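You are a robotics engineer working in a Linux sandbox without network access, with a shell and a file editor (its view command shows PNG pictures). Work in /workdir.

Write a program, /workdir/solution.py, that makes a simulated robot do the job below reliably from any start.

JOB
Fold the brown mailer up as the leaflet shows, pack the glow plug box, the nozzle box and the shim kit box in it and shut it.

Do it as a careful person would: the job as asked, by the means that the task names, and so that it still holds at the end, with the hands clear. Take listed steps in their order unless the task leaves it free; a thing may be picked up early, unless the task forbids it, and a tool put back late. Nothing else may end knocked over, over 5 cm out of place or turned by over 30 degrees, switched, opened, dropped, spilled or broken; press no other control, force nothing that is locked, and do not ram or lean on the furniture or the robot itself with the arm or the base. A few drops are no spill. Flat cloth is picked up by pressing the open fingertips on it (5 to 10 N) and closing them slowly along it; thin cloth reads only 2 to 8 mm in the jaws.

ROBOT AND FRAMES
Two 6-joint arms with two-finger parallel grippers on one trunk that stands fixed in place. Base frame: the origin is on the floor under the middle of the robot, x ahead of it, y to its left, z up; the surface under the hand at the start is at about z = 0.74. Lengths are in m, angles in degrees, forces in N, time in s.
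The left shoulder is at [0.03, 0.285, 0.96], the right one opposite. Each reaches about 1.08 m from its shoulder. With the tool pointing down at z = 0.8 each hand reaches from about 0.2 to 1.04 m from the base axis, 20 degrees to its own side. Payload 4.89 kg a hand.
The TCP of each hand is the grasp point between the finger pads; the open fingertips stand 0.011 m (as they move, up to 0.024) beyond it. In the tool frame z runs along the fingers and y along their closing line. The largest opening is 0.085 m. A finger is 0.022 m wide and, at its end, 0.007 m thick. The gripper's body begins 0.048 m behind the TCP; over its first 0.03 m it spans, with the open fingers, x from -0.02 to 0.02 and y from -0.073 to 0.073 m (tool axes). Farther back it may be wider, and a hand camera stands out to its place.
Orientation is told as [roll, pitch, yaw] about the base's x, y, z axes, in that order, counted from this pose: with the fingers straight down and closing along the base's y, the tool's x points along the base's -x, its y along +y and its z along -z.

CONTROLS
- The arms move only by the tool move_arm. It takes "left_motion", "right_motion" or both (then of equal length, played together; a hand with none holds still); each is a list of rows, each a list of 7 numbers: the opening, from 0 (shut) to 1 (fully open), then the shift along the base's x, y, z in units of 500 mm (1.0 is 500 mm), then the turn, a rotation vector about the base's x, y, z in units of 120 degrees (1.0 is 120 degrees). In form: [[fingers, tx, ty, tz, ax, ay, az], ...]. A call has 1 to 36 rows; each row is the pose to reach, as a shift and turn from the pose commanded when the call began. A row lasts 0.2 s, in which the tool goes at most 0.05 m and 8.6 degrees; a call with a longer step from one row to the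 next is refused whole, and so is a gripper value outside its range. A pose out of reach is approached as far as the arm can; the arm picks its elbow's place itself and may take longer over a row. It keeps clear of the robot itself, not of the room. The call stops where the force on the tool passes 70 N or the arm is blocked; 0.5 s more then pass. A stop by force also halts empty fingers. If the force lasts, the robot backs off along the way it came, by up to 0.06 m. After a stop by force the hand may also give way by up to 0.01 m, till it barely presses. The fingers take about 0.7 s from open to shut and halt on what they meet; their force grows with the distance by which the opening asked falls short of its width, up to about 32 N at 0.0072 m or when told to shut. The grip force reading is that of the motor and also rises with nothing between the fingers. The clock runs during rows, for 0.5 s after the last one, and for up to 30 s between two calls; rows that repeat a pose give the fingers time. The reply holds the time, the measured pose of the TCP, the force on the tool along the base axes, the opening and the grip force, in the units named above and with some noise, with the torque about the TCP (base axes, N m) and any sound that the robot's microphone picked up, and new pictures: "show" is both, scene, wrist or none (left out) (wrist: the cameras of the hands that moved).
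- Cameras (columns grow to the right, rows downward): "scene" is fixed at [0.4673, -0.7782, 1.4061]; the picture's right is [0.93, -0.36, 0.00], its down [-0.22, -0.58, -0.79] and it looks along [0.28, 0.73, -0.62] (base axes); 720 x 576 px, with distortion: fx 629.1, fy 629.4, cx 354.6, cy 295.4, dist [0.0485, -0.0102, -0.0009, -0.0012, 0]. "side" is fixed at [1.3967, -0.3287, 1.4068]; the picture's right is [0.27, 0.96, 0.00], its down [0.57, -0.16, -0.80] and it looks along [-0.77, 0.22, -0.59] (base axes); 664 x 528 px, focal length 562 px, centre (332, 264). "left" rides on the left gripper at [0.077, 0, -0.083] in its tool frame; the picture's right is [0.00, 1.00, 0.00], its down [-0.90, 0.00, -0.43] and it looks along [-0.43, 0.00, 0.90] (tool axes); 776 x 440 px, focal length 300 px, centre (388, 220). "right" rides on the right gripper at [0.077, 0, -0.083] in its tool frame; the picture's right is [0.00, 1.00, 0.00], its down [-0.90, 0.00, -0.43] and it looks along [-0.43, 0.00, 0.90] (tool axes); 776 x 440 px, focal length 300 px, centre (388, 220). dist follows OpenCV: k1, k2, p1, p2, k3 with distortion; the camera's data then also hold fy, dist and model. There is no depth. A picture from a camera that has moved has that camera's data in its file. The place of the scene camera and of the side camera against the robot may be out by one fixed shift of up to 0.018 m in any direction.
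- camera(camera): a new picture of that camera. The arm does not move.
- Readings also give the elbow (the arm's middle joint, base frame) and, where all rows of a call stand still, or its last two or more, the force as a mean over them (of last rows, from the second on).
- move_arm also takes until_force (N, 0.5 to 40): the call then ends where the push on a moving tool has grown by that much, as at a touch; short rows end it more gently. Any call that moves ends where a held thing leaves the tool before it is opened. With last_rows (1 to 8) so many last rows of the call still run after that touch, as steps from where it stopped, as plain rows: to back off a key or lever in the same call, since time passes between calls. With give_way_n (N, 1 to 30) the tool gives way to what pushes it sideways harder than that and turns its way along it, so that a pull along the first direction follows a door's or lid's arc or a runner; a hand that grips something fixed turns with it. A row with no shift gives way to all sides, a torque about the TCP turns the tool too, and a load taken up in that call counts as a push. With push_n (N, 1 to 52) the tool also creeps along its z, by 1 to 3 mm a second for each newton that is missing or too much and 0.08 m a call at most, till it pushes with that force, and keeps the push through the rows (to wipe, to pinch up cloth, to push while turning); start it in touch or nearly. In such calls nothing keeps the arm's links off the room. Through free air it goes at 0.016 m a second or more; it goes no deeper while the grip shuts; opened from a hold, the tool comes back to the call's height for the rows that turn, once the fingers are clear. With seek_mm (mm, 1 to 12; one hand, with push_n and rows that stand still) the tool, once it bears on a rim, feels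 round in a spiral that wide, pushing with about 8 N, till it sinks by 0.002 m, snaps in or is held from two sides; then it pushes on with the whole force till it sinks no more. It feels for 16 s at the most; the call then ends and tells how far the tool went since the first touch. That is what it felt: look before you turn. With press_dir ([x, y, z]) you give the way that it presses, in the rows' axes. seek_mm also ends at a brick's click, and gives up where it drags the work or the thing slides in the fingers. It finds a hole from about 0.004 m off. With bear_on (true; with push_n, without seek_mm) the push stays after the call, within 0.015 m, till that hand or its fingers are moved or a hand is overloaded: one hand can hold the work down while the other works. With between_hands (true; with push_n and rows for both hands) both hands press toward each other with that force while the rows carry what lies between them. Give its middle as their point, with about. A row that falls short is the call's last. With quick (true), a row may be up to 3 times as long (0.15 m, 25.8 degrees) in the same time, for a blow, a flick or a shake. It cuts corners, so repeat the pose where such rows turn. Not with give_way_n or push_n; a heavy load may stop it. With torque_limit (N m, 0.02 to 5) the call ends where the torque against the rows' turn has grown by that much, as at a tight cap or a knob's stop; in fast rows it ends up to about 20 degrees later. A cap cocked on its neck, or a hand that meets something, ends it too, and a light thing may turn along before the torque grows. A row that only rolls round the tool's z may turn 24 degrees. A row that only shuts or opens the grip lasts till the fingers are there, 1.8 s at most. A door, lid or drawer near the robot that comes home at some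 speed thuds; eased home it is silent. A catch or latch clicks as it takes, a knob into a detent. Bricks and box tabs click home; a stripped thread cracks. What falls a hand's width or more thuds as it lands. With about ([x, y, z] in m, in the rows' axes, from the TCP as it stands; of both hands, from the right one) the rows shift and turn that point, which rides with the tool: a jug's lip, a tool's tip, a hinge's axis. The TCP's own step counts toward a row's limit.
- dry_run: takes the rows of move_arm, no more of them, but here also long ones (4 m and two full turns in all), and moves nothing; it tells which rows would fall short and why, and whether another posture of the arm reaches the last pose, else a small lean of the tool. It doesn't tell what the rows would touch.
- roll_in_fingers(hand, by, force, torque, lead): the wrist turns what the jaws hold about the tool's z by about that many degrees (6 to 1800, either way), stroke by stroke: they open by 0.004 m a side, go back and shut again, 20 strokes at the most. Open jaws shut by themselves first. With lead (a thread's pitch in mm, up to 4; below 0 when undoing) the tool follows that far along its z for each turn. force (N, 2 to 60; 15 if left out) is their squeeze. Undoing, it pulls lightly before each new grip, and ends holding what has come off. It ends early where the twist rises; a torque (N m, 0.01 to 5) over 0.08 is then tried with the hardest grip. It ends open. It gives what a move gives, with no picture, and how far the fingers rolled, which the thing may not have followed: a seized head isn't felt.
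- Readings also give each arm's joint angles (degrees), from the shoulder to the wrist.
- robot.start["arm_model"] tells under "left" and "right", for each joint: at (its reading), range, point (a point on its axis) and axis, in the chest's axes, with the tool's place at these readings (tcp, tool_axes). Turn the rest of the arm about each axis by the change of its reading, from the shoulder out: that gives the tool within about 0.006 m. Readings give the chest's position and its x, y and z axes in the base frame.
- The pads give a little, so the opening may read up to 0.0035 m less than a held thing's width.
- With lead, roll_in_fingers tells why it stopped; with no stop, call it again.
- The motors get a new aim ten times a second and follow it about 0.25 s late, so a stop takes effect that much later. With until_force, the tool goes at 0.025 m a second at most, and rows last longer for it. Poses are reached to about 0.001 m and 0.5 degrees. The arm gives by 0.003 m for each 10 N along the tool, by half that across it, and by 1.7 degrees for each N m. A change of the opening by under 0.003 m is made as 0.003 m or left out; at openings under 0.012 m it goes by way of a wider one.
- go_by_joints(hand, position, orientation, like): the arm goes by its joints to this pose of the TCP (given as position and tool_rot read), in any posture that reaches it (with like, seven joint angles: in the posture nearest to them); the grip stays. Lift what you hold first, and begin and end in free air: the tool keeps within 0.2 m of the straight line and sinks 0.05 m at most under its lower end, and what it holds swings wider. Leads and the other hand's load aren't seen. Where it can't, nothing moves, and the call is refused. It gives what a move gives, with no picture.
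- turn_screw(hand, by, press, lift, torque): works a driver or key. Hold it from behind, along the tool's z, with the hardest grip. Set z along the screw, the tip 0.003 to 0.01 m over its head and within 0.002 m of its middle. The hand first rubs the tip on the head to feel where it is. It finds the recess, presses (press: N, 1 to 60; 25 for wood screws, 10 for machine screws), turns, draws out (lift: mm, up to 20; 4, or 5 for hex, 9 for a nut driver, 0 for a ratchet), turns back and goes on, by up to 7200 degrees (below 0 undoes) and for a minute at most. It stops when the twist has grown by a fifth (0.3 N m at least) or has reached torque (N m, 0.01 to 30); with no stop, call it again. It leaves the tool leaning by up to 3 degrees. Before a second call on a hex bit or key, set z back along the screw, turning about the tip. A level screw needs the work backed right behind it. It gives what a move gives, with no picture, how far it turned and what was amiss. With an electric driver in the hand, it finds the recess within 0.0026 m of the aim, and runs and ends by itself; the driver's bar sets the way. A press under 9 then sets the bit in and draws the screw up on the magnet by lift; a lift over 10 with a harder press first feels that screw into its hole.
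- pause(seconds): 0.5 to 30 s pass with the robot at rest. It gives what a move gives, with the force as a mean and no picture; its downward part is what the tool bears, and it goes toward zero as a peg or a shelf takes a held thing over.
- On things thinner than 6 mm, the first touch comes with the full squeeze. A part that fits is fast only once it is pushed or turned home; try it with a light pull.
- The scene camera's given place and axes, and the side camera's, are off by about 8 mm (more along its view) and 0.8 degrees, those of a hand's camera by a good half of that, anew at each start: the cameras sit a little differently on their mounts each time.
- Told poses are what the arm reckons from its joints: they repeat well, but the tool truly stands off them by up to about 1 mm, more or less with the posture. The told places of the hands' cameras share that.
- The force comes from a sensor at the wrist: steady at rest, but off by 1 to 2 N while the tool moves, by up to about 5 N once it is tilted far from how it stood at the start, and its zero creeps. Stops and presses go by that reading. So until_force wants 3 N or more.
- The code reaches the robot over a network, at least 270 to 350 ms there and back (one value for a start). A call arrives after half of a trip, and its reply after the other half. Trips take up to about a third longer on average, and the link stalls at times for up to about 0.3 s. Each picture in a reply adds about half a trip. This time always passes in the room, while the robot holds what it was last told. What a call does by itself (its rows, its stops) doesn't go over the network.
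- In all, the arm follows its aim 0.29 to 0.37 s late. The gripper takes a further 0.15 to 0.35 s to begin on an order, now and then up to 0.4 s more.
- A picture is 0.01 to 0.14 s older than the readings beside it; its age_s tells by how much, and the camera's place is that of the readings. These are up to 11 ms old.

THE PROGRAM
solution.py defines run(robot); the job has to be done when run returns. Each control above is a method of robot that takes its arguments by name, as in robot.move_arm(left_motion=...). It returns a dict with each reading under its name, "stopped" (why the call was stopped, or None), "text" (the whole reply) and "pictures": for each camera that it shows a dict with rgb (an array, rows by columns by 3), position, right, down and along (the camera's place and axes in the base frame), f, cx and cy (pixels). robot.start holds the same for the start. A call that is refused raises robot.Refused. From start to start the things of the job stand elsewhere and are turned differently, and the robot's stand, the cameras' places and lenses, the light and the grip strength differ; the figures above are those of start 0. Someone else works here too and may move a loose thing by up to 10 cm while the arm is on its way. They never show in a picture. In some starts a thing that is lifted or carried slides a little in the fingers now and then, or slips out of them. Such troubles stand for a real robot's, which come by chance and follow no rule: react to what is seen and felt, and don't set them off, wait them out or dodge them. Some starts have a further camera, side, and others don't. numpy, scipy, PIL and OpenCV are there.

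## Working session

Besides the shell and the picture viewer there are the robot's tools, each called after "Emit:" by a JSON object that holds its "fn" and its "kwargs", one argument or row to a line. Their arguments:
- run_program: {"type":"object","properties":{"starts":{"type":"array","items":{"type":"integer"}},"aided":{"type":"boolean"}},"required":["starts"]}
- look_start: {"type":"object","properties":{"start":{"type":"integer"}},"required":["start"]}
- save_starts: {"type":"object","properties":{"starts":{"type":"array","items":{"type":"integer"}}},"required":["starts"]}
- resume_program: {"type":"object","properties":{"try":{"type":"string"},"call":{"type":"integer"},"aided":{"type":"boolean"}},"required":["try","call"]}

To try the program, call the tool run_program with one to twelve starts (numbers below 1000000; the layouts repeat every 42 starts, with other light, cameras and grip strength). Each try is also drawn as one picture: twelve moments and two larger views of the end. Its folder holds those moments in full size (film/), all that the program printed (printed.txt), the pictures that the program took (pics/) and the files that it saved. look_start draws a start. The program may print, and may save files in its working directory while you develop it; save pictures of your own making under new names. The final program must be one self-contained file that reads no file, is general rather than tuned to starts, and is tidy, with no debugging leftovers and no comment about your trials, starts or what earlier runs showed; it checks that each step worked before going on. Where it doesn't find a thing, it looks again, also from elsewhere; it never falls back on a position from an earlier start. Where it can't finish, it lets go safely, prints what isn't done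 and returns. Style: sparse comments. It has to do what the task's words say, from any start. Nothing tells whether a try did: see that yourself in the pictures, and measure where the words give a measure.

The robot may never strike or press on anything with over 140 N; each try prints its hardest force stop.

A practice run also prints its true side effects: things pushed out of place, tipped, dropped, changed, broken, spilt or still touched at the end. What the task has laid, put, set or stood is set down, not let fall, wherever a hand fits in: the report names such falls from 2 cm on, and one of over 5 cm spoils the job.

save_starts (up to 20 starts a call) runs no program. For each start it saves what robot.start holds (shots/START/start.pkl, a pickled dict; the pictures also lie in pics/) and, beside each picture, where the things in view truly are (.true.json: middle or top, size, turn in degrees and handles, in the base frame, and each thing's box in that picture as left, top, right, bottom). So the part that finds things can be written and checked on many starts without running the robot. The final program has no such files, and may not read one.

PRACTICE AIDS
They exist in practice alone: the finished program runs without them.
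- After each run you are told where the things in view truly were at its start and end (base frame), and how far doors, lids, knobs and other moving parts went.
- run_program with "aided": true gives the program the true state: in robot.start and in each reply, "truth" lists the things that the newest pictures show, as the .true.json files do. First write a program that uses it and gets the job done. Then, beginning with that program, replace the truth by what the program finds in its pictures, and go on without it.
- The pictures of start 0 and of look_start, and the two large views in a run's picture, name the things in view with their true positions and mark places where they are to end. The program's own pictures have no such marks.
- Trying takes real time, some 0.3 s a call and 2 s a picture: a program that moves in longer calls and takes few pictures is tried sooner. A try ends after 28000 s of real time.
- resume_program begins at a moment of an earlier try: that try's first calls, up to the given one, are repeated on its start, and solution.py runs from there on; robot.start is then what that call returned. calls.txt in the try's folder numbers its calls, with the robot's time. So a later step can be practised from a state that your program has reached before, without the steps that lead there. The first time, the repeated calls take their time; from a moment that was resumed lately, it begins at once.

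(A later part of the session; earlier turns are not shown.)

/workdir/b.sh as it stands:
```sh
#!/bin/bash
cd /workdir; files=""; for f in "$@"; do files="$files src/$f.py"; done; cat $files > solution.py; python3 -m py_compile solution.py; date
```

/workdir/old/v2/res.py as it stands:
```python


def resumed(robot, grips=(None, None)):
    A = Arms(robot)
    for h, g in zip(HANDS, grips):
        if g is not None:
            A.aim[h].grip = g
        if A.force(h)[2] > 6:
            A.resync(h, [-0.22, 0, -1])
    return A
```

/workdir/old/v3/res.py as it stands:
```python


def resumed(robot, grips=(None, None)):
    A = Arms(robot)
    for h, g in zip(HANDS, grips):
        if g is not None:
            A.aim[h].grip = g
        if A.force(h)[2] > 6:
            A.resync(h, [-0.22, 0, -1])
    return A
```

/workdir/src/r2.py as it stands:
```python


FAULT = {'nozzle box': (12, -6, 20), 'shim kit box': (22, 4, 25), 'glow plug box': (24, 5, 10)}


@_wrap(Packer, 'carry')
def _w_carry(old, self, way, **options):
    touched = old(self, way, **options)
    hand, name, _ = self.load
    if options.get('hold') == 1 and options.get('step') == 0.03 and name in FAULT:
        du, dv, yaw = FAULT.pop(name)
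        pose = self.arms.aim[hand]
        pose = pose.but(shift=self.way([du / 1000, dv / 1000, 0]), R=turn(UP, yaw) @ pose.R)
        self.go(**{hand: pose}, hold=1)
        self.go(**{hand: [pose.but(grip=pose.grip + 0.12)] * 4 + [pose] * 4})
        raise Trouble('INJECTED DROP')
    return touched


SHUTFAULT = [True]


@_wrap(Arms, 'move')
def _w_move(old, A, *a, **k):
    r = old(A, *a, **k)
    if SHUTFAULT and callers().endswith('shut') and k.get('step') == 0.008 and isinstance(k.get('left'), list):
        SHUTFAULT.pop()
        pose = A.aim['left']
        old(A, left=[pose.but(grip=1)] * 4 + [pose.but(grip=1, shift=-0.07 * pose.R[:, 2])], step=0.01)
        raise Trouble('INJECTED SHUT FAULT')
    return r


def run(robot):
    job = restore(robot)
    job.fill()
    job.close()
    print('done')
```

```bash
cd /workdir && cat src/fold.py src/watch.py
```

```text
class Folder(Watcher):
    def __init__(self, robot):
        super().__init__(robot)
        self.holder, self.back_bend, self.lid_bend, self.latched = 'left', 157, 40, set()

    def press(self, hand, force, pull=0.22):
        self.go(**{hand: [self.arms.aim[hand]] * 8}, push_n=force, bear_on=True, press_dir=[-pull, 0, -1])

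    def hold_down(self, hand, p, R, force, pull=0.22):
        self.holder, pose = hand, self.at((*p, 8), R)
        self.fly(hand, self.over(hand, pose.but(shift=(0, 0, 0.02)), 0.86))
        self.go(**{hand: pose}, step=0.008)
        self.press(hand, force, pull)

    def pinch(self, hand, u=42, lean=0, z=37):
        """Takes the front wall between the fingers."""
        self.holder, s = hand, SIDES[hand]
        pose = self.at((u * s, -56.5, z), tool(90 * s, (lean * s, 0)), 0.55)
        near = pose.but(shift=self.way([0, -max(0.006, 0.036 * np.cos(np.radians(self.angles['front']))), 0]))
        self.fly(hand, self.over(hand, near.but(z=0.827), 0.86))
        if self.go(**{hand: near}, step=0.005, until_force=10):
            raise Trouble('a finger has met the mailer too early')
        self.go(**{hand: [pose.but(grip=g) for g in (0.3, 0.15, 0)]}, hold=3)
        self.angles['front'] = 88
        if not 1.2 < self.arms.width(hand) < 5.5:
            raise Trouble('the front wall is not between the fingers')
        return self.arms.aim[hand]

    def hold_front(self, hand, *where):
        self.stand_by(*HANDS)
        grip = self.pinch(hand, *where)
        self.press(hand, 15)
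        self.confirm(OTHER[hand])
        return grip

    def let_go(self, hand):
        pose = self.arms.aim[hand]
        way = [pose.but(grip=max(0.5, pose.grip))] * 4 if self.arms.width(hand) > 1.2 else [pose]
        self.go(**{hand: way + [way[0].but(shift=-0.06 * pose.R[:, 2])]}, step=0.02)

    def turned(self, pose, point, axis, degrees):
        Q, c = turn(self.way(axis), degrees), self.place.at(point)
        return Pose(c + Q @ (pose.tip - c), Q @ pose.R, pose.grip)

    def slide_home(self):
        self.stand_by(*HANDS)
        hand = 'left' if self.place.o[1] > HOME.o[1] else 'right'
        grip = self.pinch(hand, 42, 0, 55)
        goal = HOME.pose(self.place.local(grip.tip), self.place.R.T @ grip.R)
        self.go(**{hand: goal}, step=0.01, spin=3)
        self.place = HOME

    def drag(self, way):
        Q = turn(UP, -90 - wrap(way[-1].yaw - way[0].yaw) / 2 - way[0].yaw)

        def fingers(p, hand, z):
            return p.pose(HUB + Q @ [120 * SIDES[hand], 0, z], Q @ tool(0, (8 * SIDES[hand], 0)))

        self.go(**{h: fingers(way[0], h, 90) for h in HANDS})
        self.go(**{h: fingers(way[0], h, 20) for h in HANDS}, step=0.025)
        self.go(**{h: [fingers(way[0], h, z) for z in (8, -4)] for h in HANDS}, step=0.006, hold=1)
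        self.go(**{h: [fingers(p, h, -4) for p in way] for h in HANDS}, hold=1)
        self.go(**{h: [self.arms.aim[h].but(z=z) for z in (0.75, 0.8)] for h in HANDS})

    def crease(self, hand, push, angle):
        """Presses on till the fingers truly stand at the angle, though the arm gives."""
        pose = push(angle)
        goal, along = pose.tip, unit(push(angle + 1).tip - pose.tip)
        for _ in range(5):
            self.go(**{hand: pose}, step=0.004, hold=2)
            short = (goal - self.arms.measured(hand).tip) @ along
            if short < 0.001 or np.linalg.norm(self.arms.force(hand)) > 42:
                break
            pose = pose.but(shift=min(1.3 * short, 0.005) * along)

    def pry_front(self):
        """Lifts the front wall's edge by friction, so far that it stays off the table. Tells whether the finger held it."""
        A = self.arms
        start = self.at((35, -144, -1), tool())
        self.fly('right', self.over('right', start.but(shift=(0, 0, 0.015)), 0.78))
        self.go(right=start, step=0.005)
        self.go(right=[A.aim['right']] * 8, push_n=14, press_dir=self.way([0, 1, -0.1]).tolist())
        start, arc = A.aim['right'], np.radians(np.arange(2, 47, 2))
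        self.go(right=[start.but(shift=self.way([0, 0.069 * (1 - np.cos(a)), 0.071 * np.sin(a)])) for a in arc], hold=1)
        held = np.linalg.norm(A.force('right')) > 2.5
        self.go(right=A.aim['right'].but(shift=self.way([0, -0.04, 0.004])))
        return held

    def fold_front(self):
        def push(a):
            R = tool(0, (np.interp(a, [20, 90], [0, 12]), -np.interp(a, [20, 90, 135], [42, 15, 10])))
            return self.at(behind('front', {'front': a}, 45, -56.5 - np.interp(a, [20, 50, 100, 135], [66, 56, 56, 60]), R), R)

        self.stand_by(*HANDS)
        self.hold_down('left', (-25, 28), tool(0, (-12, 15)), 40, 0.4)
        self.confirm('right')
        self.expect({'front': self.angles['front']})
        self.go(right=self.at((35, -165, 120), tool()))
        if self.angles['front'] < 12 and not any(self.pry_front() for _ in range(5)):
            raise Trouble('the front wall slips off the finger')
        under = self.at((45, -128, 9), tool(0, (0, -42)))
        self.fly('right', under.but(shift=self.way([0, -0.035, 0.016])))
        self.go(right=[under.but(shift=self.way([0, -0.025, 0])), under], step=0.01)
        self.go(right=[push(a) for a in np.arange(28, 144, 5)], step=0.01)
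        self.expect({'front': 84, 'left front ear': -26, 'right front ear': -26})
        self.crease('right', push, 155)
        self.go(right=[push(a) for a in np.arange(140, 60, -10)], step=0.02)

    def fold_back(self):
        def push(a):
            R = tool(90, (-np.interp(a, [0, 60], [60, 50]), np.interp(a, [0, 90], [0, 10])))
            return self.at(behind('flap', {'back': a}, -66, 276, R), R)

        def press(a, r=58):
            R = tool(90, (-np.interp(r, [58, 200], [22, 45]), np.interp(a, [120, 150], [15, 5])))
            panel = 'back' if r < 70 else 'lid' if r < 175 else 'flap'
            return self.at(behind(panel, {'back': a}, -np.interp(r, [58, 200], [35, 62]), 56.5 + r, R), R)

        self.stand_by(*HANDS)
        rest = int(self.angles['back'])
        if rest < 25:
            grip = self.pinch('right')
            self.confirm('left')
            self.expect({'back': 50, 'front': 80})
            under = self.at((-68, 276, 13), tool(90, (-62, 0)))
            outside = under.but(shift=self.way([-0.05, 0, 0.01]))
            self.fly('left', self.over('left', outside.but(shift=(0, 0, 0.02)), 0.88))
            self.go(left=outside, step=0.01)
            self.go(right=self.turned(grip, (253, 0, 0), (0, 1, 0), 10), step=0.008)
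            self.go(left=under, step=0.015)
            self.go(right=grip, step=0.008)
            self.let_go('right')
            self.hold_down('right', (30, -12), tool(0, (10, -15)), 25)
            self.go(left=[push(a) for a in range(15, 96, 5)], step=0.02)
            self.go(left=[push(a) for a in range(90, 34, -5)], step=0.02)
            self.hold_down('right', (172, 20), tool(90, (28, 0)), 30)
            first = 40
        else:
            if rest > 75:
                self.back_bend = min(self.back_bend + 89 - self.angles['back'], 164)
            self.hold_down('right', (172, 20), tool(90, (28, 0)), 30)
            self.confirm('left')
            first = rest - 12
            self.fly('left', self.over('left', push(first).but(shift=self.way([-0.06, 0, 0])), 1.02))
        self.expect({'back': 87, 'left back ear': -15, 'right back ear': -15})
        self.go(left=[push(a) for a in range(first, 121, 5)], step=0.02)
        self.go(left=[press(122, r) for r in (200, 165, 130, 95, 58)], step=0.015)
        self.go(left=[press(a) for a in (127, 133, 139, 145)], step=0.01)
        self.crease('left', press, self.back_bend)
        self.go(left=[press(a) for a in (140, 130, 122)], step=0.01)
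        self.go(left=[press(122, r) for r in (95, 130, 165, 200)], step=0.02)
        self.go(left=[push(a) for a in range(120, 64, -5)], step=0.02)

    def swing_in(self, name, v, lean, swings, most):
        """Bends an ear or a wing far in with a finger from the side, so that it springs back to square."""
        side = name.split()[0]
        s, k = SIDES[side], np.sign(v)

        def push(a):
            R = turn(UP, s * k * np.interp(a, [-40, 0, 60, 160], swings)) @ tool(0, (lean * s, 0))
            return self.at(behind(name, {'front': 90, 'back': 87, name: a}, s * 134, v, R), R)

        if 76 < self.angles[name] < 110:
            return
        first = {'front': -42, 'back': -34, 'wing': -30}[name.split()[1]]
        start = push(first)
        self.expect({name: 88})
        self.fly(side, [self.at((s * 215, 0, 110), tool(0, (35 * s, 0))), start.but(shift=self.way([s * 0.06, 0, 0.03]))])
        self.go(**{side: start})
        self.go(**{side: [push(a) for a in [*range(first + 10, most - 4, 10), most]]}, step=0.01, hold=4)
        self.go(**{side: [push(a) for a in range(150, 69, -10)]}, step=0.015)
        self.go(**{side: self.arms.aim[side].but(shift=self.way([s * 0.07, 0, 0.04]))})

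    def fold_ears(self, side):
        self.hold_front(OTHER[side], 64, 8)
        self.stand_by(side)
        self.expect({'back': 74})
        self.swing_in(side + ' back ear', 74.5, 54, [42, 25, 0, -30], 168)
        self.swing_in(side + ' front ear', -74.5, 45, [55, 28, 0, -5], 163)

    def fold_wing(self, side):
        self.hold_front(OTHER[side], 42, 0, 55)
        self.stand_by(side)
        self.swing_in(side + ' wing', 180, 45, [30, 22, 0, -35], 168)

    def right_back(self, hand):
        """Stands the back wall upright, as its ear would else keep the side's tabs from their slots."""
        s = SIDES[hand]

        def push(a):
            R = tool(0, (12 * s, 0))
            return self.at(behind('flap', {'back': a}, 45 * s, 282, R), R)

        for most in (90.5, 94, 98):
            if self.angles['back'] >= 86.5:
                break
            first = min(self.angles['back'] - 7, 78)
            self.expect({'back': 88})
            self.go(**{hand: self.over(hand, push(first), 1.03)})
            self.go(**{hand: [push(a) for a in np.linspace(first, most, 5)]}, step=0.015, hold=2)
            self.go(**{hand: [push(78), push(78).but(z=1.03)]})
            self.stand_by(hand)
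            self.confirm(hand)

    def jaws(self, side, width, z, outer=101, v=-12, lean=8):
        """The open hand astride a side wall, with the outer finger at this u."""
        R = tool(0, (0, -lean))
        return self.at(np.array([SIDES[side] * (outer - width / 2), v, z]) + shortening(width) * R[:, 2], R, width / 85)

    def astride(self, side, inner, outer):
        u, _, z = on_panel(side + ' inner', side_angles(side, inner=inner), SIDES[side] * 224, 0, 0)
        return self.jaws(side, outer - abs(u), z, outer)

    def raise_side(self, side, grip):
        """Stands a side up and lays its inner wall over, level, between the open fingers."""
        s, holder = SIDES[side], OTHER[side]

        def push(a, top=0.0, w=0.0, lean=40.0, r=240):
            R = tool(0, (s * lean, -8))
            tip = behind(side + ' inner', side_angles(side, a, top, 0), s * r, -12, R)
            return self.at(tip + s * w / 2 * R[:, 1] * np.sign(R[0, 1]) + shortening(w) * R[:, 2], R, w / 85)

        under = self.at((s * 234, -15, 8), tool(0, (s * 40, -8)))
        outside = under.but(shift=self.way([s * 0.04, 0, 0.006]))
        self.fly(side, [outside.but(shift=(0, 0, 0.04))])
        self.go(**{side: outside}, step=0.02)
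        pivot = 100 if self.angles[holder + ' outer'] > 80 else 253
        self.go(**{holder: self.turned(grip, (-s * pivot, 0, 0), (0, 1, 0), -s * np.degrees(46 / (253 + pivot)))}, step=0.008)
        self.go(**{side: under}, step=0.01)
        self.go(**{holder: grip}, step=0.008)
        self.press(holder, 15)
        self.go(**{side: [push(a, 0, 0, np.interp(a, [50, 90], [40, 25])) for a in range(15, 96, 5)]}, step=0.015)
        self.go(**{side: [push(90, t, 64 * t / 90, 25 * (1 - t / 90), np.interp(t, [0, 90], [240, 224])) for t in range(15, 91, 15)]}, step=0.01)
        self.go(**{side: [self.astride(side, a, np.interp(a, [15, 40], [110, 101])) for a in (5, 10, 20)]}, step=0.005)

    def catch_side(self, side, outer):
        """Takes a side that has sprung back between the open fingers again."""
        s, pose = SIDES[side], self.astride(side, 24, 106)
        way = [self.turned(pose, (s * 98.3, 0, 0), (0, s, 0), a) for a in np.linspace(min(max(96 - outer, 0), 52), 0, 10)]
        self.fly(side, way[0].but(shift=-0.06 * way[0].R[:, 2]))
        self.go(**{side: way}, step=0.008)

    def roll_side(self, side):
        """Rolls the inner wall down between the fingers and presses its tabs home, with the palm and then with the fingertips."""
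        A, s, clicks = self.arms, SIDES[side], self.arms.clicks
        way = [self.astride(side, a, np.interp(a, [15, 40], [110, 101])) for a in (30, 40, 50, 60)]
        self.go(**{side: way + [self.jaws(side, 31, 30), self.jaws(side, 30, 16)]}, step=0.005, hold=1)
        self.go(**{side: [self.jaws(side, w, 16, 100) for w in (26, 26, 22, 22, 18, 18, 14, 14, 11, 11)]})
        self.go(**{side: A.aim[side].but(grip=0)}, hold=3)
        if A.clicks == clicks:
            self.go(**{side: [self.jaws(side, 16, 16, 102)] * 2 + [self.jaws(side, w, 24, 100, 8, 25) for w in (16, 10, 10, 10)]}, step=0.005)
            for z in (14, 9, 5, 2):
                self.go(**{side: self.jaws(side, 10, z, 100, 8, 25)}, step=0.0025, hold=1)
                if A.force(side)[2] > (12 if A.clicks > clicks else 27):
                    break
        loose = A.aim[side].but(grip=0.35)
        self.go(**{side: [loose] * 4 + [loose.but(z=0.834)]}, step=0.02)
        self.fly(side, [self.at((s * 94.5, 0, 90), tool())], hold=3)
        self.go(**{side: self.at((s * 94.5, 0, 80), tool())}, step=0.005)
        self.press(side, 28)
        self.go(**{side: self.at((s * 110, -20, 120), tool())})
        if A.clicks > clicks:
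            self.latched.add(side)

    def fold_side(self, side):
        grip = self.hold_front(OTHER[side], 64, 8)
        self.right_back(side)
        self.stand_by(side)
        outer, top = self.angles[side + ' outer'], self.angles[side + ' top']
        self.angles.update(side_angles(side))
        self.expect({'back': 88, side + ' outer': 90})
        if top < 20:
            self.raise_side(side, grip)
        else:
            self.catch_side(side, outer)
        self.roll_side(side)

    def hold_rim(self):
        self.stand_by(*HANDS)
        self.holder, pose = 'right', self.at((93, -47, 83), tool(0, (30, 0)))
        self.fly('right', [pose.but(shift=(0, -0.02, 0.03))])
        self.go(right=pose, step=0.008)
        self.press('right', 22)
        self.confirm('left')

    def crease_flap(self):
        """Bends the flap by its edge, with the lid held open."""
        def hold(flap, lid, grip=0.0, out=0):
            R = tool(-90, (0, -(flap + lid - 2)))
            return self.at(on_panel('flap', {'back': 88, 'lid': lid, 'flap': flap}, 0, 277 + out), R, grip)

        flap, lid = self.angles['flap'], self.angles['lid']
        self.expect({'lid': -2, 'flap': 52})
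        self.fly('left', self.over('left', hold(flap, lid, 0.6, 45), 1.02))
        self.go(left=[hold(flap, lid, g) for g in (0.6, 0.3, 0.15, 0)], step=0.02, hold=3)
        self.go(left=[hold(*a) for a in np.linspace((flap, lid), (105, -23 - max(lid, 0) / 2), 22)], hold=2)
        self.go(left=[hold(f, -0.22 * f) for f in range(100, 59, -10)] + [hold(60, -13, 0.6)] * 4 + [hold(60, -13, 0.6, 50)], step=0.02)

    def shut(self):
        """With one finger on the lid and one on the flap, curls the flap in and steers it behind the front wall."""
        def between(rear, front):
            line, w = unit(rear - front), np.linalg.norm(rear - front)
            R = tool(-90, (0, -np.degrees(np.arctan2(line[2], line[1]))))
            return self.at((rear + front) / 2 + shortening(w) * R[:, 2], R, w / 85)

        def on_lid(lid, v=201):
            return on_panel('lid', {'back': 89, 'lid': lid}, 0, v, 0)

        def on_flap(lid, flap, v):
            return on_panel('flap', {'back': 89, 'lid': lid, 'flap': flap}, 0, v, 0)

        def jaws(lid, flap):
            return between(on_lid(lid, np.interp(flap, [55, 114], [222, 201])), on_flap(lid, flap, np.interp(flap, [55, 114], [280, 284])))

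        self.hold_rim()
        if not (42 < self.angles['flap'] < 66 and abs(self.angles['lid']) < 12):
            self.crease_flap()
            self.confirm('left')
        if not (42 < self.angles['flap'] < 66 and abs(self.angles['lid']) < 12):
            raise Trouble('the flap is not creased')
        front = on_flap(self.angles['lid'] + self.angles['back'] - 91, self.angles['flap'] - 16, 277)
        start = between(front + [0, 48, -27], front)
        self.expect({'lid': 90, 'flap': 90, 'left wing': 90, 'right wing': 90})
        self.fly('left', self.over('left', start.but(shift=-0.04 * start.R[:, 2]), 1.0))
        self.go(left=start, step=0.01)
        self.go(left=[between(on_lid(-6, 218), on_flap(-6, 76, 282)), jaws(0, 86)], step=0.005, hold=2)
        self.go(left=[jaws(np.interp(f, [86, 114], [0, 25]), f) for f in (92, 98, 104, 109, 114)], step=0.005, hold=2)
        self.go(left=[jaws(a, 114) for a in range(30, 51, 5)], step=0.008)
        self.go(left=[between(on_lid(a), on_flap(a, 114, v)) for a, v in ((54, 284), (58, 283), (62, 280), (66, 275))], step=0.005)
        self.go(left=[between(on_lid(a), np.array([0, v, z])) for a, v, z in ((70, -54, 85), (75, -60, 85), (79, -65, 83))], step=0.005)
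        self.go(right=self.arms.aim['right'].but(shift=self.way([0.03, -0.01, 0.035])))
        self.go(left=[between(on_lid(a), np.array([0, v, z])) for a, v, z in ((84, -68, 80), (90, -69, 77))], step=0.005, hold=1)
        self.press('left', 15)
        self.go(left=self.arms.aim['left'].but(shift=(0, 0, 0.07)), step=0.01)

    def open_lid(self):
        """Lifts a half shut lid by the flap's edge and bends it back."""
        def lift(lid, depth=22, gap=0):
            R = tool(-90, (0, -55))
            edge = on_panel('flap', {'back': 89, 'lid': lid, 'flap': flap}, 0, 305)
            return self.at(edge + depth * R[:, 2] - (13 + gap) * np.cross([1, 0, 0], R[:, 2]), R)

        self.hold_rim()
        lid, flap = self.angles['lid'], self.angles['flap']
        if lid + flap > 140:
            raise Trouble('the flap is stuck')
        self.expect({'lid': 0, 'flap': flap, 'left wing': 90, 'right wing': 90})
        self.fly('left', self.over('left', lift(lid, -30, 10), 0.95))
        self.go(left=[lift(lid, 22, 10)] + [lift(a) for a in np.arange(lid, -self.lid_bend, -5)], step=0.012, hold=2)
        self.go(left=[lift(a) for a in np.arange(10 - self.lid_bend, 20, 10)] + [lift(20, -30, 10)], step=0.02)
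        self.lid_bend += 10


class Watcher:
    """Keeps track of the mailer and the boxes with the hands' cameras."""

    def __init__(self, robot):
        self.arms = Arms(robot)
        self.go = self.arms.move
        self.cameras = {h: Camera() for h in HANDS}
        self.place, self.angles, self.unsure = HOME, dict.fromkeys(PANELS, 0), []
        self.goods = {}

    def at(self, p, R, grip=0.0):
        return self.place.pose(p, R, grip)

    def way(self, d):
        return self.place.R @ np.asarray(d, float)

    def over(self, hand, pose, z):
        """The way to a pose by the height z."""
        now = self.arms.aim[hand]
        return [now.but(z=max(z, now.tip[2])), pose.but(z=max(z, pose.tip[2])), pose]

    def fly(self, hand, way, **options):
        self.go(**{hand: way}, **options)
        self.arms.settle(hand)

    def stand_by(self, *hands):
        ways = {}
        for h in hands:
            behind_lid = self.angles['back'] > 20 and self.place.local(self.arms.aim[h].tip)[1] > 20
            ways[h] = self.over(h, HOME.pose((230 * SIDES[h], -70, 150), tool()), 1.02 if behind_lid else 0.87)
        self.go(**ways)

    def view(self, hand):
        picture = self.arms.robot.camera(camera=hand)['pictures'][hand]
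        return View(picture, self.cameras[hand], self.arms.measured(hand), self.arms.measured(OTHER[hand]))

    def views(self, ways):
        self.go(**ways, hold=1)
        return [self.view(h) for h in ways]

    def overviews(self):
        """Pictures of the whole table, from other places each time."""
        for x, u, heading, tilt in ((0.68, 230, 0, 8), (0.70, 300, -40, 14), (0.66, 150, 30, 14)):
            yield self.views({h: self.over(h, viewpoint(Place(x, 0, -90), (u * s, 20, 0), heading * s, tilt, 490), 1.02)
                              for h, s in SIDES.items()})

    def survey(self, names, blank=False):
        missing = list(names)
        for views in self.overviews():
            if blank:
                place = find_blank(views)
                self.place, blank = place or self.place, place is None
            for name in list(missing):
                where = find_box(views, name, (0.70, -0.03, 0.74), (0.3, 0.62))
                if where:
                    self.goods[name] = where
                    missing.remove(name)
            if not missing and not blank:
                return views
        raise Trouble('not to be seen: ' + ', '.join(missing + ['the blank'] * blank))

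    def calibrate(self, views):
        """Learns from the flat blank how the cameras sit on the hands. Tells whether all pictures agree."""
        for hand, s in SIDES.items():
            self.stand_by(OTHER[hand])
            for target, heading, tilt, distance in (((0, 50, 0), 60, 28, 400), ((0, 50, 0), -65, 8, 340), ((110 * s, -50, 0), 0, 13, 230)):
                views = views + self.views({hand: viewpoint(self.place, target, heading * s, tilt, distance)})
        self.place, _, share = fit_mailer(views, self.place, self.angles, reaches=(10, 8, 5, 3, 2, 2, 2), calibrate=True)
        return share > 0.8

    def expect(self, angles):
        self.angles.update(angles)
        self.unsure += [name for name in angles if name not in self.unsure]

    def look(self, *hands):
        """Reads where the mailer stands and how the panels are bent that were worked on."""
        for heading, tilt in ((53, 43), (35, 32), (68, 30)):
            views = self.views({h: viewpoint(HOME, (0, 20, 60), heading * SIDES[h], tilt, 370) for h in hands})
            readings = [read_mailer(views, self.place, self.angles, self.unsure)]
            if readings[0][2] < 0.62:
                readings += [read_mailer(views, search_mailer(v, self.place, self.angles), self.angles, self.unsure) for v in views]
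            place, angles, share = max(readings, key=lambda r: r[2])
            if share > 0.42:
                self.place, self.angles, self.unsure = place, angles, []
                return views
        raise Trouble('the mailer is not to be seen')

    def confirm(self, hand):
        """The free hand checks that the mailer still stands where both cameras saw it."""
        before = self.place
        self.look(hand)
        if before.apart(self.place, 100) > 8:
            raise Trouble('the mailer has moved')
        self.place = before
```

```bash
cd /workdir && cat src/eyes.py; cat src/res.py
```

```text
def pick(image, pixels):
    """The image's values at these places."""
    p = np.ascontiguousarray(pixels, np.float32).reshape(len(pixels), -1, 2)
    return cv2.remap(image, p, None, cv2.INTER_LINEAR, borderMode=cv2.BORDER_CONSTANT).reshape(pixels.shape[:-1] + image.shape[2:])


def ramp(x, middle, width):
    return np.clip((x - middle) / width, -1, 1).astype(np.float32)


def gripper_blocks(grip):
    """Corners of convex blocks that cover a gripper, in mm from the shut fingertips along the tool's axes."""
    k, s = 42.5 * grip, shortening(85 * grip)
    blocks = [[(12, k - 1, k + 15, s - 2), (12, k - 1, k + 15, s + 45)],
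              [(16, k - 1, k + 31, s + 42), (20, 5, 66 + k / 3, 88 + k / 2)]]
    blocks = [[(x * a, y * side, -h) for x, *ys, h in b for y in ys for a in (-1, 1)] for b in blocks for side in (-1, 1)]
    body = [[(x, y * a, -h) for x in xs for a in (-1, 1) for h in hs]
            for xs, y, hs in (((-20, 20), 45, (75, 130)), ((-58, 42), 42, (115, 310)), ((40, 105), 18, (110, 155)))]
    return blocks, body


class Camera:
    """What is learnt about a hand's camera: its colour cast, and how it sits on its mount (degrees, mm)."""

    def __init__(self):
        self.cast, self.mount = None, np.zeros(6)


class View:
    def __init__(self, picture, camera, own, other):
        self.camera, self.f = camera, picture['f']
        self.centre = np.array([picture['cx'], picture['cy']]) - 0.5
        self.told_axes = np.array([picture[k] for k in ('right', 'down', 'along')], float).T
        self.told_place = np.array(picture['position'], float)
        rgb = picture['rgb'].astype(np.float32)
        self.clear = np.zeros(rgb.shape[:2], np.float32)
        self.clear[3:-3, 3:-3] = 1
        for pose, blocks in ((own, gripper_blocks(own.grip)[0]), (other, sum(gripper_blocks(other.grip), []))):
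            for corners in blocks:
                self.cover(pose.tip + np.array(corners) @ pose.R.T / 1000)
        table = self.table_colours(rgb)
        if camera.cast is None:
            chroma = np.log((table[:, 0] + 4) / (table[:, 2] + 4))
            likeness = (np.abs(chroma[:, None] - chroma) < 0.04).sum(1) * (chroma < np.median(chroma) + 0.05)
            colour = np.median(table[np.abs(chroma - chroma[likeness.argmax()]) < 0.06], axis=0)
            camera.cast = colour / 140
        self.rgb = cv2.GaussianBlur(rgb / camera.cast.astype(np.float32), (0, 0), 0.7)

    def cover(self, corners):
        if ((corners - self.told_place) @ self.told_axes[:, 2]).min() > 0.005:
            hull = cv2.convexHull(self.project(corners).clip(-5000, 5000).astype(np.int32))
            cv2.fillConvexPoly(self.clear, hull, 0)
            cv2.polylines(self.clear, [hull], True, 0, 14)

    def table_colours(self, rgb):
        x, y = np.meshgrid(np.arange(0.55, 0.96, 0.015), np.arange(-0.45, 0.46, 0.015))
        pixels = self.project(np.stack([x, y, 0 * x + 0.74], -1).reshape(-1, 3))
        return pick(cv2.blur(rgb, (5, 5)), pixels)[pick(self.clear, pixels) > 0.9]

    def frame(self, mount=None):
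        mount = self.camera.mount if mount is None else mount
        return self.told_axes @ rotvec(np.radians(mount[:3])), self.told_place + self.told_axes @ mount[3:] / 1000

    def project(self, points, mount=None):
        axes, eye = self.frame(mount)
        p = (points - eye) @ axes
        return self.f * p[..., :2] / np.maximum(p[..., 2:], 1e-3) + self.centre

    def rays(self, pixels):
        return np.c_[(pixels - self.centre) / self.f, np.ones(len(pixels))] @ self.frame()[0].T

    def likeness(self, colour):
        """From -1 to 1 for each pixel, how much it has this colour; 0 where a gripper hides the view."""
        r, g, b = np.log(cv2.blur(self.rgb, (3, 3)) + 4).transpose(2, 0, 1)
        yellow = ramp(3 * g - 2 * r - b, 0.3, 0.2)
        if colour == 'brown':
            like = np.minimum(ramp(r - b, 0.3, 0.15), -yellow)
        elif colour == 'yellow':
            like = np.minimum(ramp(r - b, 0.6, 0.2), yellow)
        elif colour == 'blue':
            like = ramp(b - r, 0.3, 0.2)
        else:
            around = cv2.medianBlur(cv2.resize(np.uint8(40 * b), None, fx=0.25, fy=0.25, interpolation=cv2.INTER_AREA), 41)
            like = np.minimum(ramp(b - cv2.resize(around, b.shape[::-1]) / 40, 0.2, 0.12), ramp(b - r, -0.3, 0.1))
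        if colour != 'brown':
            # Fills in the print on a box.
            size = int(self.f * 0.011 / (self.told_place[2] - 0.74)) * 2 + 1
            like = cv2.morphologyEx(cv2.medianBlur(like, 3), cv2.MORPH_CLOSE, cv2.getStructuringElement(cv2.MORPH_ELLIPSE, (size, size)))
        return like * self.clear


TINTS = {'brown': (1, 0, -1), 'yellow': (0, 0.7, -0.7), 'blue': (-0.7, -0.3, 0.7), 'white': (0, 0, 0.7)}


@lru_cache(None)
def rim_of(outline):
    """Points along an outline, its outward normals there, and the half planes that bound it."""
    corners = np.array(outline, float)
    points, normals = [], []
    for a, b in zip(corners, np.roll(corners, -1, 0)):
        n = int(np.linalg.norm(b - a) / 5.5)
        normal = unit([b[1] - a[1], a[0] - b[0]]) * np.sign(cv2.contourArea(np.float32(corners), True))
        points += [a + (b - a) * (i + 0.5) / n for i in range(n)]
        normals += [normal] * n
    return np.array(points), np.array(normals), ConvexHull(corners).equations


class Shape:
    """Flat faces, each with its turn, shift and outline, standing at a place."""

    def __init__(self, place, frames, outlines, thick, colour):
        self.place, self.frames, self.thick, self.colour = place, frames, thick, colour
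        self.rims = [rim_of(tuple(o)) for o in outlines]

    def at(self, face, points):
        Q, t = (np.array(a)[face] for a in zip(*self.frames))
        return self.place.at(np.einsum('nij,nj->ni', Q, points) + t)

    def first_hit(self, view, pixels):
        eye, rays = self.place.local(view.frame()[1]), view.rays(pixels) @ self.place.R
        depths = []
        for (Q, t), (*_, bounds) in zip(self.frames, self.rims):
            e, d = (eye - t) @ Q, rays @ Q
            s = (self.thick / 2 - e[2]) / (d[:, 2] + 1e-9)
            inside = ((e[:2] + s[:, None] * d[:, :2]) @ bounds[:, :2].T + bounds[:, 2]).max(1) < 0.3
            depths.append(np.where(inside & (s > 0), s, np.inf))
        return np.where(np.isfinite(np.min(depths, 0)), np.argmin(depths, 0), -1)

    def edges(self, view):
        """The edges that the view should show: face, point on it, pixel, outward normal, whether it is on the skyline."""
        face = np.concatenate([np.full(len(r[0]), i) for i, r in enumerate(self.rims)])
        flat, out = (np.vstack([r[i] for r in self.rims]) for i in (0, 1))

        def pixel(p, z):
            return view.project(self.at(face, np.c_[p, np.broadcast_to(z, len(p))]))

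        low, high = pixel(flat, 0), pixel(flat, self.thick)
        normal = (pixel(flat + out @ [[0, 1], [-1, 0]], 0) - low) @ [[0, 1], [-1, 0]]
        length = np.linalg.norm(normal, axis=1)
        normal *= (np.sign(((pixel(flat + out, 0) - low) * normal).sum(1)) / (length + 1e-9))[:, None]
        facing = np.array([Q[:, 2] * np.sign((self.place.local(view.frame()[1]) - t) @ Q[:, 2]) for Q, t in self.frames])
        lying = np.array([Q[2, 2] > 0.95 for Q, _ in self.frames])[face]
        z = self.thick * np.where(((high - low) * normal).sum(1) > 0, 1, np.where(lying, 0.8, 0))
        pixels = pixel(flat, z)
        inner, near, far = self.first_hit(view, np.vstack([pixels + k * normal for k in (-4, 2.5, 6)])).reshape(3, -1)
        skyline = far < 0
        shown = (inner == face) & (near == far) & (length > 0.25) & (skyline | ((facing[face] * facing[far]).sum(1) < 0.8))
        shown &= np.minimum(pick(view.clear, pixels + 3 * normal), pick(view.clear, pixels - 3 * normal)) > 0.9
        return face[shown], np.c_[flat, z][shown], pixels[shown], normal[shown], skyline[shown]

    def steps(self, view, pixels, normal, skyline, reach):
        """Offsets along the normals, and how strong an edge the picture has at each."""
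        offsets = np.arange(-reach - 1, reach + 1.1, 0.5)
        if not len(pixels):
            return offsets[2:-2], np.zeros((0, len(offsets) - 4))
        lines = pixels[:, None] + offsets[:, None] * normal[:, None]
        along = (normal @ [[0, 1], [-1, 0]])[:, None]
        colours = np.mean([pick(view.rgb, lines + k * along) for k in (-1.5, 0, 1.5)], axis=0)
        fall = colours[:, :-4] - colours[:, 4:]
        strength = np.where(skyline[:, None], fall @ TINTS[self.colour], 0.5 * np.abs(fall.mean(2)))
        return offsets[2:-2], strength * (pick(view.clear, lines[:, 2:-2]) > 0.9)


def mailer_shape(place, angles):
    return Shape(place, [panel_frame(name, angles) for name in PANELS], [p[3] for p in PANELS.values()], CARD, 'brown')


def box_shape(name, place):
    L, W, H = GOODS[name]
    frames, outlines = [(np.eye(3), H * UP)], [mirrored([(L / 2, -W / 2), (L / 2, W / 2)])]
    for k, (a, b) in enumerate([(L, W), (W, L)] * 2):
        frames.append((turn(UP, 90 * k) @ turn([1, 0, 0], 90), turn(UP, 90 * k) @ [0, -b / 2, 0]))
        outlines.append(mirrored([(a / 2, 0), (a / 2, H)]))
    return Shape(place, frames, outlines, 0, COLOURS[name])


def fit(views, build, start, spread, reaches=(8, 5, 3, 2, 2), calibrate=False):
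    """Varies the numbers that build a shape till its edges lie on those of the pictures.
    Gives the numbers, and for each face how many of its edge points were found and how many were sought."""
    x, n = np.array(start, float), len(start)
    cameras = list(dict.fromkeys(v.camera for v in views)) if calibrate else []
    prior = 1 / np.r_[spread, np.tile([0.5, 0.5, 0.5, 4, 4, 4], len(cameras))]
    for reach in reaches:
        shape, nudged = build(x), [build(x + 0.1 * e) for e in np.eye(n)]
        rows, errors, weights, faces = [], [], [], []
        for view in views:
            face, points, pixels, normal, skyline = shape.edges(view)
            if not len(face):
                continue
            offsets, strength = shape.steps(view, pixels, normal, skyline, reach + 1)
            i, k = np.arange(len(face)), (strength * np.exp(-0.5 * (offsets / (reach + 1)) ** 2))[:, 1:-1].argmax(1) + 1
            for _ in range(2):
                k = (k + np.sign(strength[i, k + 1] - strength[i, k - 1]).astype(int)
                     * (np.maximum(strength[i, k + 1], strength[i, k - 1]) > strength[i, k])).clip(1, len(offsets) - 2)
            a, b, c = strength[i, k - 1], strength[i, k], strength[i, k + 1]
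            errors.append(offsets[k] + 0.25 * (c - a) / np.maximum(2 * b - a - c, 1e-3))
            weights.append(((b >= a) & (b >= c)) * np.clip((b - 3) / 8, 0, 1) * np.where(skyline, 1, 0.4))
            moved = [view.project(s.at(face, points)) for s in nudged]
            moved += [view.project(shape.at(face, points), c.mount + 0.1 * e) if c is view.camera else pixels for c in cameras for e in np.eye(6)]
            rows.append(10 * ((np.array(moved) - pixels) * normal).sum(2).T)
            faces.append(face)
        if not rows:
            return x, np.zeros(len(shape.frames)), np.zeros(len(shape.frames))
        J, error, weight, face = (np.concatenate(a) for a in (rows, errors, weights, faces))
        gone = np.r_[x - start, np.ravel([c.mount for c in cameras])]
        change = np.zeros(len(prior))
        for scale in (reach, reach / 2, reach / 3, reach / 3):
            w = 0.25 * weight / (1 + ((error - J @ change) / scale) ** 2) ** 2
            change = np.linalg.solve(J.T * w @ J + np.diag(prior ** 2), J.T * w @ error - prior ** 2 * gone)
        x += change[:n]
        for camera, more in zip(cameras, change[n:].reshape(-1, 6)):
            camera.mount += more
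    count = np.bincount(face, minlength=len(shape.frames))
    found = np.bincount(face, (weight > 0.05) & (np.abs(error - J @ change) < 1.6), len(count))
    return x, found, count


def search(views, colour, inside, outside, xs, ys, yaws, z=0.74):
    """The place at which the inner points have the colour and no group of outer points has it, with a score up to 1."""
    spots = np.stack(np.meshgrid(xs, ys, [z]), -1).reshape(-1, 1, 3)
    points = np.vstack([inside, *outside]) / 1000
    parts = np.cumsum([len(inside), *map(len, outside)])[:-1]
    maps = [(v, np.dstack([v.likeness(colour), v.clear])) for v in views]
    best = (-9, None)
    for yaw in yaws:
        like, seen = sum(pick(m, v.project(spots + points @ turn(UP, yaw).T)) for v, m in maps).transpose(2, 0, 1)
        within, *around = (p.mean(1) for p in np.split(like / np.maximum(seen, 1), parts, axis=1))
        score = within - np.max(around, axis=0)
        if score.max() > best[0]:
            best = (score.max(), Place(*spots[score.argmax(), 0, :2], yaw, z))
    return best[1], best[0] / 2


def search_blank(views, xs, ys, yaws):
    table = Table()
    table.take_blank(HOME)
    depth = cv2.distanceTransform(1 - table.free, cv2.DIST_L2, 5) - cv2.distanceTransform(table.free, cv2.DIST_L2, 5)
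    groups = []
    for ring in (np.abs(depth - 4) < 0.5, np.abs(depth + 4) < 0.5):
        cells = np.argwhere(ring)[:, ::-1] * table.CELL + table.CORNER
        groups.append(HOME.local(np.c_[cells, np.full(len(cells), 0.743)])[::len(cells) // 60])
    return search(views, 'brown', groups[0], groups[1:], xs, ys, yaws)


def search_box(views, name, xs, ys, yaws, z=0.74):
    L, W, H = GOODS[name]
    us, vs = np.linspace(8 - L / 2, L / 2 - 8, 5), np.linspace(8 - W / 2, W / 2 - 8, 3)
    h = H if COLOURS[name] == 'white' else 0.6 * H
    outside = [[(u, s * (W / 2 + 13), h) for u in us] for s in (-1, 1)] + [[(s * (L / 2 + 13), v, h) for v in vs] for s in (-1, 1)]
    return search(views, COLOURS[name], [(u, v, h) for u in us for v in vs], outside, xs, ys, yaws, z)


def fit_box(views, name, place):
    def shape(x):
        return box_shape(name, Place(x[0] / 1000, x[1] / 1000, x[2], place.o[2] + x[3] / 1000))

    x, found, count = fit(views, shape, [*place.o[:2] * 1000, place.yaw, 0], [15, 15, 15, 1.5], (10, 7, 5, 3, 2))
    return Place(x[0] / 1000, x[1] / 1000, x[2], place.o[2]), found[0] / max(count[0], 15)


def find_box(views, name, around, reach, expected=None, least=1.75):
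    """The box's place within this reach of a point, at that point's level, or None."""
    xs, ys = (c + np.arange(-r, r, 0.008 if r > 0.2 else 0.004) for c, r in zip(around, reach))
    place, score = search_box(views, name, xs, ys, np.arange(0, 180, 12), around[2])
    guesses = [Place(*place.o[:2], place.yaw + a, around[2]) for a in (0, -7, 7)] + [expected] * bool(expected)
    place, share = max((fit_box(views, name, guess) for guess in guesses), key=lambda f: f[1])
    return place if score + 1.5 * share > least else None


def fit_mailer(views, place, angles, loose=(), **options):
    def unpack(x):
        return Place(x[0] / 1000, x[1] / 1000, x[2]), {**angles, **dict(zip(loose, x[3:]))}

    start = [*place.o[:2] * 1000, place.yaw, *(angles.get(name, 0) for name in loose)]
    x, found, count = fit(views, lambda x: mailer_shape(*unpack(x)), start, [20, 20, 10] + [5] * len(loose), **options)
    return *unpack(x), found.sum() / max(count.sum(), 60)


def find_blank(views):
    for view in views:
        view.camera.mount = np.zeros(6)
    place, score = search_blank(views, np.arange(0.42, 0.9, 0.015), np.arange(-0.25, 0.32, 0.015), np.arange(0, 360, 6))
    place = fit_mailer(views, place, {}, reaches=(10, 8, 5))[0]
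    place, _, share = fit_mailer(views, place, {}, reaches=(6, 4, 3, 2), calibrate=True)
    return place if score > 0.25 and share > 0.65 else None


def likeliest(views, place, angles, options):
    """Of these settings of some creases, the one whose edges show best."""
    def rides(panel):
        return panel is not None and (panel in options[0] or rides(PANELS[panel][0]))

    riders = [i for i, panel in enumerate(PANELS) if rides(panel)]
    scores = []
    for option in options:
        shape, matches = mailer_shape(place, {**angles, **option}), []
        for view in views:
            face, _, *edges = shape.edges(view)
            _, strength = shape.steps(view, *(e[np.isin(face, riders)] for e in edges), 1.5)
            matches.extend(np.clip(strength.max(1) / 14, 0, 1) - 0.35)
        scores.append(sum(matches) / (len(matches) + 100))
    return options[int(np.argmax(scores))]


def side_angles(side, outer=90, top=90, inner=90):
    return {side + ' outer': outer, side + ' top': top, side + ' inner': inner}


def settings(name, angles):
    """The states in which a panel may be met."""
    if name.endswith('outer'):
        side = name.split()[0]
        return ([side_angles(side)] + [side_angles(side, a, 41, 65) for a in range(30, 76, 2)]
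                + [side_angles(side, a, top, 0) for a in range(0, 66, 2) for top in (0, 41)])
    if angles['lid'] > 70 and name.endswith(('wing', 'flap')):
        return [{name: a} for a in (90, *range(0, 70 if name == 'flap' else 30, 3))]
    span = {'front': (0, 110, 2), 'back': (0, 105, 1), 'lid': (-20, 93, 1), 'flap': (-10, 110, 2)}.get(name, (-40, 125, 3))
    return [{name: a} for a in range(*span)]


def read_mailer(views, place, angles, unsure):
    """Place and angles of the mailer near this place, and the share of its edges that bear them out."""
    place = fit_mailer(views, place, angles, reaches=(10, 6, 3))[0]
    for name in filter(unsure.__contains__, PANELS):
        angles = {**angles, **likeliest(views, place, angles, settings(name, angles))}
    loose = [name for name in PANELS if name in unsure or name in ('front', 'back', 'lid') and 60 < angles[name]]
    return fit_mailer(views, place, angles, loose, reaches=(6, 4, 3, 2, 2))


def search_mailer(view, place, angles):
    """Where the mailer has gone from this place, as far as one view tells."""
    shape = mailer_shape(place, angles)
    face, points, _, normal, skyline = shape.edges(view)
    some = np.flatnonzero(skyline)[::3]
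    rim, out = shape.at(face[some], points[some]), 0.009 * normal[some] @ view.frame()[0][:, :2].T
    shifts = np.arange(-0.135, 0.136, 0.009)
    return search([view], 'brown', place.local(rim - out), [place.local(rim + out)],
                  place.o[0] + shifts, place.o[1] + shifts, place.yaw + np.arange(-40, 41, 4))[0]


def restore(robot):
    job = Job(robot)
    for h, (cast, mount) in {'left': ([1.0564086437225342, 1.0702359676361084, 0.9771997928619385], [-0.5104128122631486, -0.47911647348717107, 0.3262774044159414, 0.9465663271637511, 1.8556656857200813, 0.21918779375346273]), 'right': ([0.9691395163536072, 0.9477300643920898, 0.8407867550849915], [-0.12070461495594613, -0.0333678425484237, 0.05623523466037965, 1.558598312455729, 1.2142963802639264, 8.177751201882105])}.items():
        job.cameras[h].cast, job.cameras[h].mount = np.array(cast), np.array(mount)
    job.place, job.angles, job.latched = Place(*[0.6249001429371133, 0.11683272644537405, 270.5899262285038]), {'floor': 0.0, 'front': 87.07253923089053, 'back': 89.18504899802176, 'lid': 0.0, 'flap': 0.0, 'left front ear': 84.8506559613502, 'left back ear': 82.957348065357, 'left wing': 0.0, 'left outer': 89.95977908920666, 'left top': 90.0, 'left inner': 90.0, 'right front ear': 86.024458347024, 'right back ear': 84.65525204443924, 'right wing': 0.0, 'right outer': 89.207545456273, 'right top': 90.0, 'right inner': 90.0}, set(HANDS)
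    job.goods = {k: Place(*p) for k, p in {'nozzle box': [0.8162148992382903, -0.20212544068309435, 105.72752248502977, 0.74], 'shim kit box': [0.7331569332941642, -0.3739689014837461, 148.41066240147214, 0.74], 'glow plug box': [0.7663777562101448, 0.4076213222820144, -0.40386633650431314, 0.74]}.items()}
    return job
```

```bash
cd /workdir && sed -i "s/^FAULT = .*/FAULT = {}/" src/r2.py && ./b.sh motion model plan eyes watch fold job dbg res r2 && cat l.sh && sed -n 1,184p src/dbg.py
```

```text
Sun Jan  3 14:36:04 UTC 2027
#!/bin/bash
cd /workdir; d=$(ls -d runs/* | tail -${1:-1} | head -1); date; echo $d; cat $d/log.txt | cut -c1-${2:-260}


import json, sys, time, traceback
np.set_printoptions(precision=1, suppress=True, linewidth=200)
LENIENT = False
TN = {'front': 'front wall', 'back': 'back wall', 'lid': 'lid', 'flap': 'tuck flap'}
for _s in HANDS:
    for _k, _v in {'front ear': 'front ear', 'back ear': 'back ear', 'outer': 'outer wall', 'top': 'wall top', 'inner': 'inner wall', 'wing': 'lid wing'}.items():
        TN[_s + ' ' + _k] = _s + ' ' + _v
NOW = {'t': 0, 'n': 0, 'job': None}


def log(*a, file='log.txt'):
    with open(file, 'a') as f:
        _print('%4.0f' % NOW['t'], *a, file=f)


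_print = print


def print(*a):
    _print('%.0f s:' % NOW['t'], *a)
    log('PRINT', *a)


def short(n):
    return n[0].upper() + ''.join(w[0] for w in n.split()[1:]) if ' ' in n else n


def callers():
    skip = ('move', 'play', '_w_play', 'fly', '<lambda>', '<listcomp>', '<genexpr>', 'run', 'attempt', 'insist', 'work', 'views', 'view', '_w_view', 'callers', '_w_look', '<module>')
    return '/'.join([f.name for f in traceback.extract_stack() if f.name not in skip and f.name in NAMES][-3:])


def truth_of(views):
    return {t['name']: t for v in views for t in (getattr(v, 'truth', None) or [])}


def tang(T):
    return {k: T['brown mailer ' + v]['now'] for k, v in TN.items() if 'brown mailer ' + v in T}


def tplace(T):
    m = T['brown mailer']
    yaw, est = m['yaw'], []
    for a, b in (('left outer wall', 'right outer wall'), ('left front ear', 'right front ear'), ('left back ear', 'right back ear')):
        if 'brown mailer ' + a in T and 'brown mailer ' + b in T:
            d = np.array(T['brown mailer ' + b]['pivot']) - T['brown mailer ' + a]['pivot']
            est.append(np.degrees(np.arctan2(d[1], d[0])))
    if est:
        yaw += np.clip(np.mean([wrap(e - yaw) for e in est]), -0.5, 0.5)
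    return Place(m['centre'][0], m['centre'][1], yaw)


def diff(a, b, period=360):
    return np.r_[b.local(a.o)[:2], wrap(a.yaw - b.yaw, period)]


def show(p):
    return '(%.0f,%.0f,%.1f)' % (p.o[0] * 1000, p.o[1] * 1000, p.yaw)


def _wrap(owner, name):
    def deco(f):
        old = getattr(owner, name) if owner else globals()[name]
        new = lambda *a, **k: f(old, *a, **k)
        setattr(owner, name, new) if owner else globals().__setitem__(name, new)
    return deco


@_wrap(Arms, 'play')
def _w_play(old, A, rows, options):
    stop = old(A, rows, options)
    r = A.last
    NOW['t'], NOW['n'] = r['t'], NOW['n'] + 1
    M = NOW['job'].place if NOW['job'] else HOME
    s = '#%d %s' % (NOW['n'], callers())
    for h in HANDS:
        if h in rows[0] or np.linalg.norm(A.force(h)) > 4:
            s += ' %s%s F%s w%.1f' % (h[0].upper() if h in rows[0] else h[0], M.local(A.measured(h).tip), M.R.T @ A.force(h), A.width(h))
    extra = [l for l in r['text'].split('\n') if not l.startswith(('t:', 'left_', 'right_', 'chest', 'stopped', 'left joints', 'right joints')) and l.strip()]
    if stop:
        s += ' STOP:' + stop[:90]
    if extra:
        s += ' ' + ' / '.join(extra)[:160]
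    log(s, file='moves.txt')
    if stop and 'left the tool' not in stop or r.get('heard') or 'leant' in r['text']:
        log(s)
    return stop


@_wrap(Watcher, '__init__')
def _w_init(old, W, robot):
    old(W, robot)
    NOW['job'] = W


def _w_view(W, hand):
    reply = W.arms.robot.camera(camera=hand)
    NOW['n'] += 1
    picture = reply['pictures'][hand]
    v = View(picture, W.cameras[hand], W.arms.measured(hand), W.arms.measured(OTHER[hand]))
    v.truth, v.n = reply.get('truth'), NOW['n']
    with open('views.jsonl', 'a') as f:
        f.write(json.dumps({'n': v.n, 'tag': callers(), 'hand': hand, 't': NOW['t'], 'truth': v.truth, 'position': np.array(picture['position']).tolist(),
                            'hands': {h: (W.arms.measured(h).tip.tolist(), W.arms.measured(h).R.tolist(), W.arms.measured(h).grip) for h in HANDS},
                            'cast': v.camera.cast.tolist(), 'mount': v.camera.mount.tolist(), 'place': [*W.place.o[:2], W.place.yaw],
                            'angles': {k: float(a) for k, a in W.angles.items()}, 'unsure': W.unsure,
                            'goods': {k: [*p.o[:2], p.yaw, p.o[2]] for k, p in W.goods.items()}}) + '\n')
    return v


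Watcher.view = _w_view


@_wrap(None, 'read_mailer')
def _w_read(old, views, place, angles, unsure):
    p, ang, share = old(views, place, angles, unsure)
    T = truth_of(views)
    TA = tang(T)
    s = 'LOOK v%d %s %s %.2f' % (views[0].n, callers(), show(p), share)
    if 'brown mailer' in T:
        s += ' err%s' % diff(p, tplace(T))
    names = [n for n in PANELS if n in unsure or n in TA and abs(TA[n] - ang[n]) > 8 or n.endswith(('top', 'inner')) and n.split()[0] + ' outer' in unsure]
    s += ' ' + ' '.join('%s=%.1f' % (short(n), ang[n]) + ('/%.1f' % TA[n] if n in TA else '') for n in names)
    if 'brown mailer' in T and (p.apart(tplace(T), 100) > 7 or share < 0.42 or any(abs(TA[n] - ang[n]) > 9 for n in unsure if n in TA)):
        s += ' VISION MISS'
        if LENIENT:
            p, ang, share = tplace(T), {**ang, **TA}, 0.9
    log(s)
    return p, ang, share


@_wrap(None, 'search_box')
def _w_search_box(old, *a):
    place, NOW['score'] = old(*a)
    NOW['share'] = []
    return place, NOW['score']


@_wrap(None, 'fit_box')
def _w_fit_box(old, *a, **k):
    place, share = old(*a, **k)
    NOW.setdefault('share', []).append(share)
    return place, share


@_wrap(None, 'find_box')
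def _w_find_box(old, views, name, around, reach, *a):
    p = old(views, name, around, reach, *a)
    T = truth_of(views)
    s = 'BOX v%d %s %s %s %.2f+%.2f' % (views[0].n, callers(), name[:4], show(p) if p else None, NOW['score'], max(NOW['share']))
    if name in T:
        t = Place(*T[name]['centre'][:2], T[name]['yaw'], around[2])
        there = np.all(np.abs(t.o - around)[:2] < reach) and abs(T[name]['centre'][2] - GOODS[name][2] / 2000 - around[2]) < 0.005
        s += ' err%s' % diff(p, t, 180) if p else ' true%s z%.3f tilt %s' % (show(t), T[name]['centre'][2], T[name].get('tilt'))
        if (there != bool(p) or p and p.apart(t, 40) > (20 if reach[0] > 0.2 else 12)):
            s += ' VISION MISS'
            if LENIENT:
                p = t if there else None
    if reach[0] < 0.2 or 'MISS' in s or p is None or name not in NOW['job'].goods or p.apart(NOW['job'].goods[name]) > 12:
        log(s)
    return p


@_wrap(None, 'find_blank')
def _w_find_blank(old, views):
    p = old(views)
    T = truth_of(views)
    log('BLANK v%d' % views[0].n, show(p) if p else None, '%.2f' % NOW['fit'], 'err%s' % diff(p, tplace(T)) if p and 'brown mailer' in T else '')
    return p


@_wrap(None, 'fit_mailer')
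def _w_fit_mailer(old, views, *a, **k):
    r = old(views, *a, **k)
    NOW['fit'] = r[2]
    if len(views) > 4:
        T = truth_of(views)
        log('CALIBRATED', show(r[0]), '%.2f' % r[2], 'err%s' % diff(r[0], tplace(T)) if 'brown mailer' in T else '')
    return r


NAMES = {n for c in (Watcher, Folder, Packer, Job) for n in vars(c)}
```

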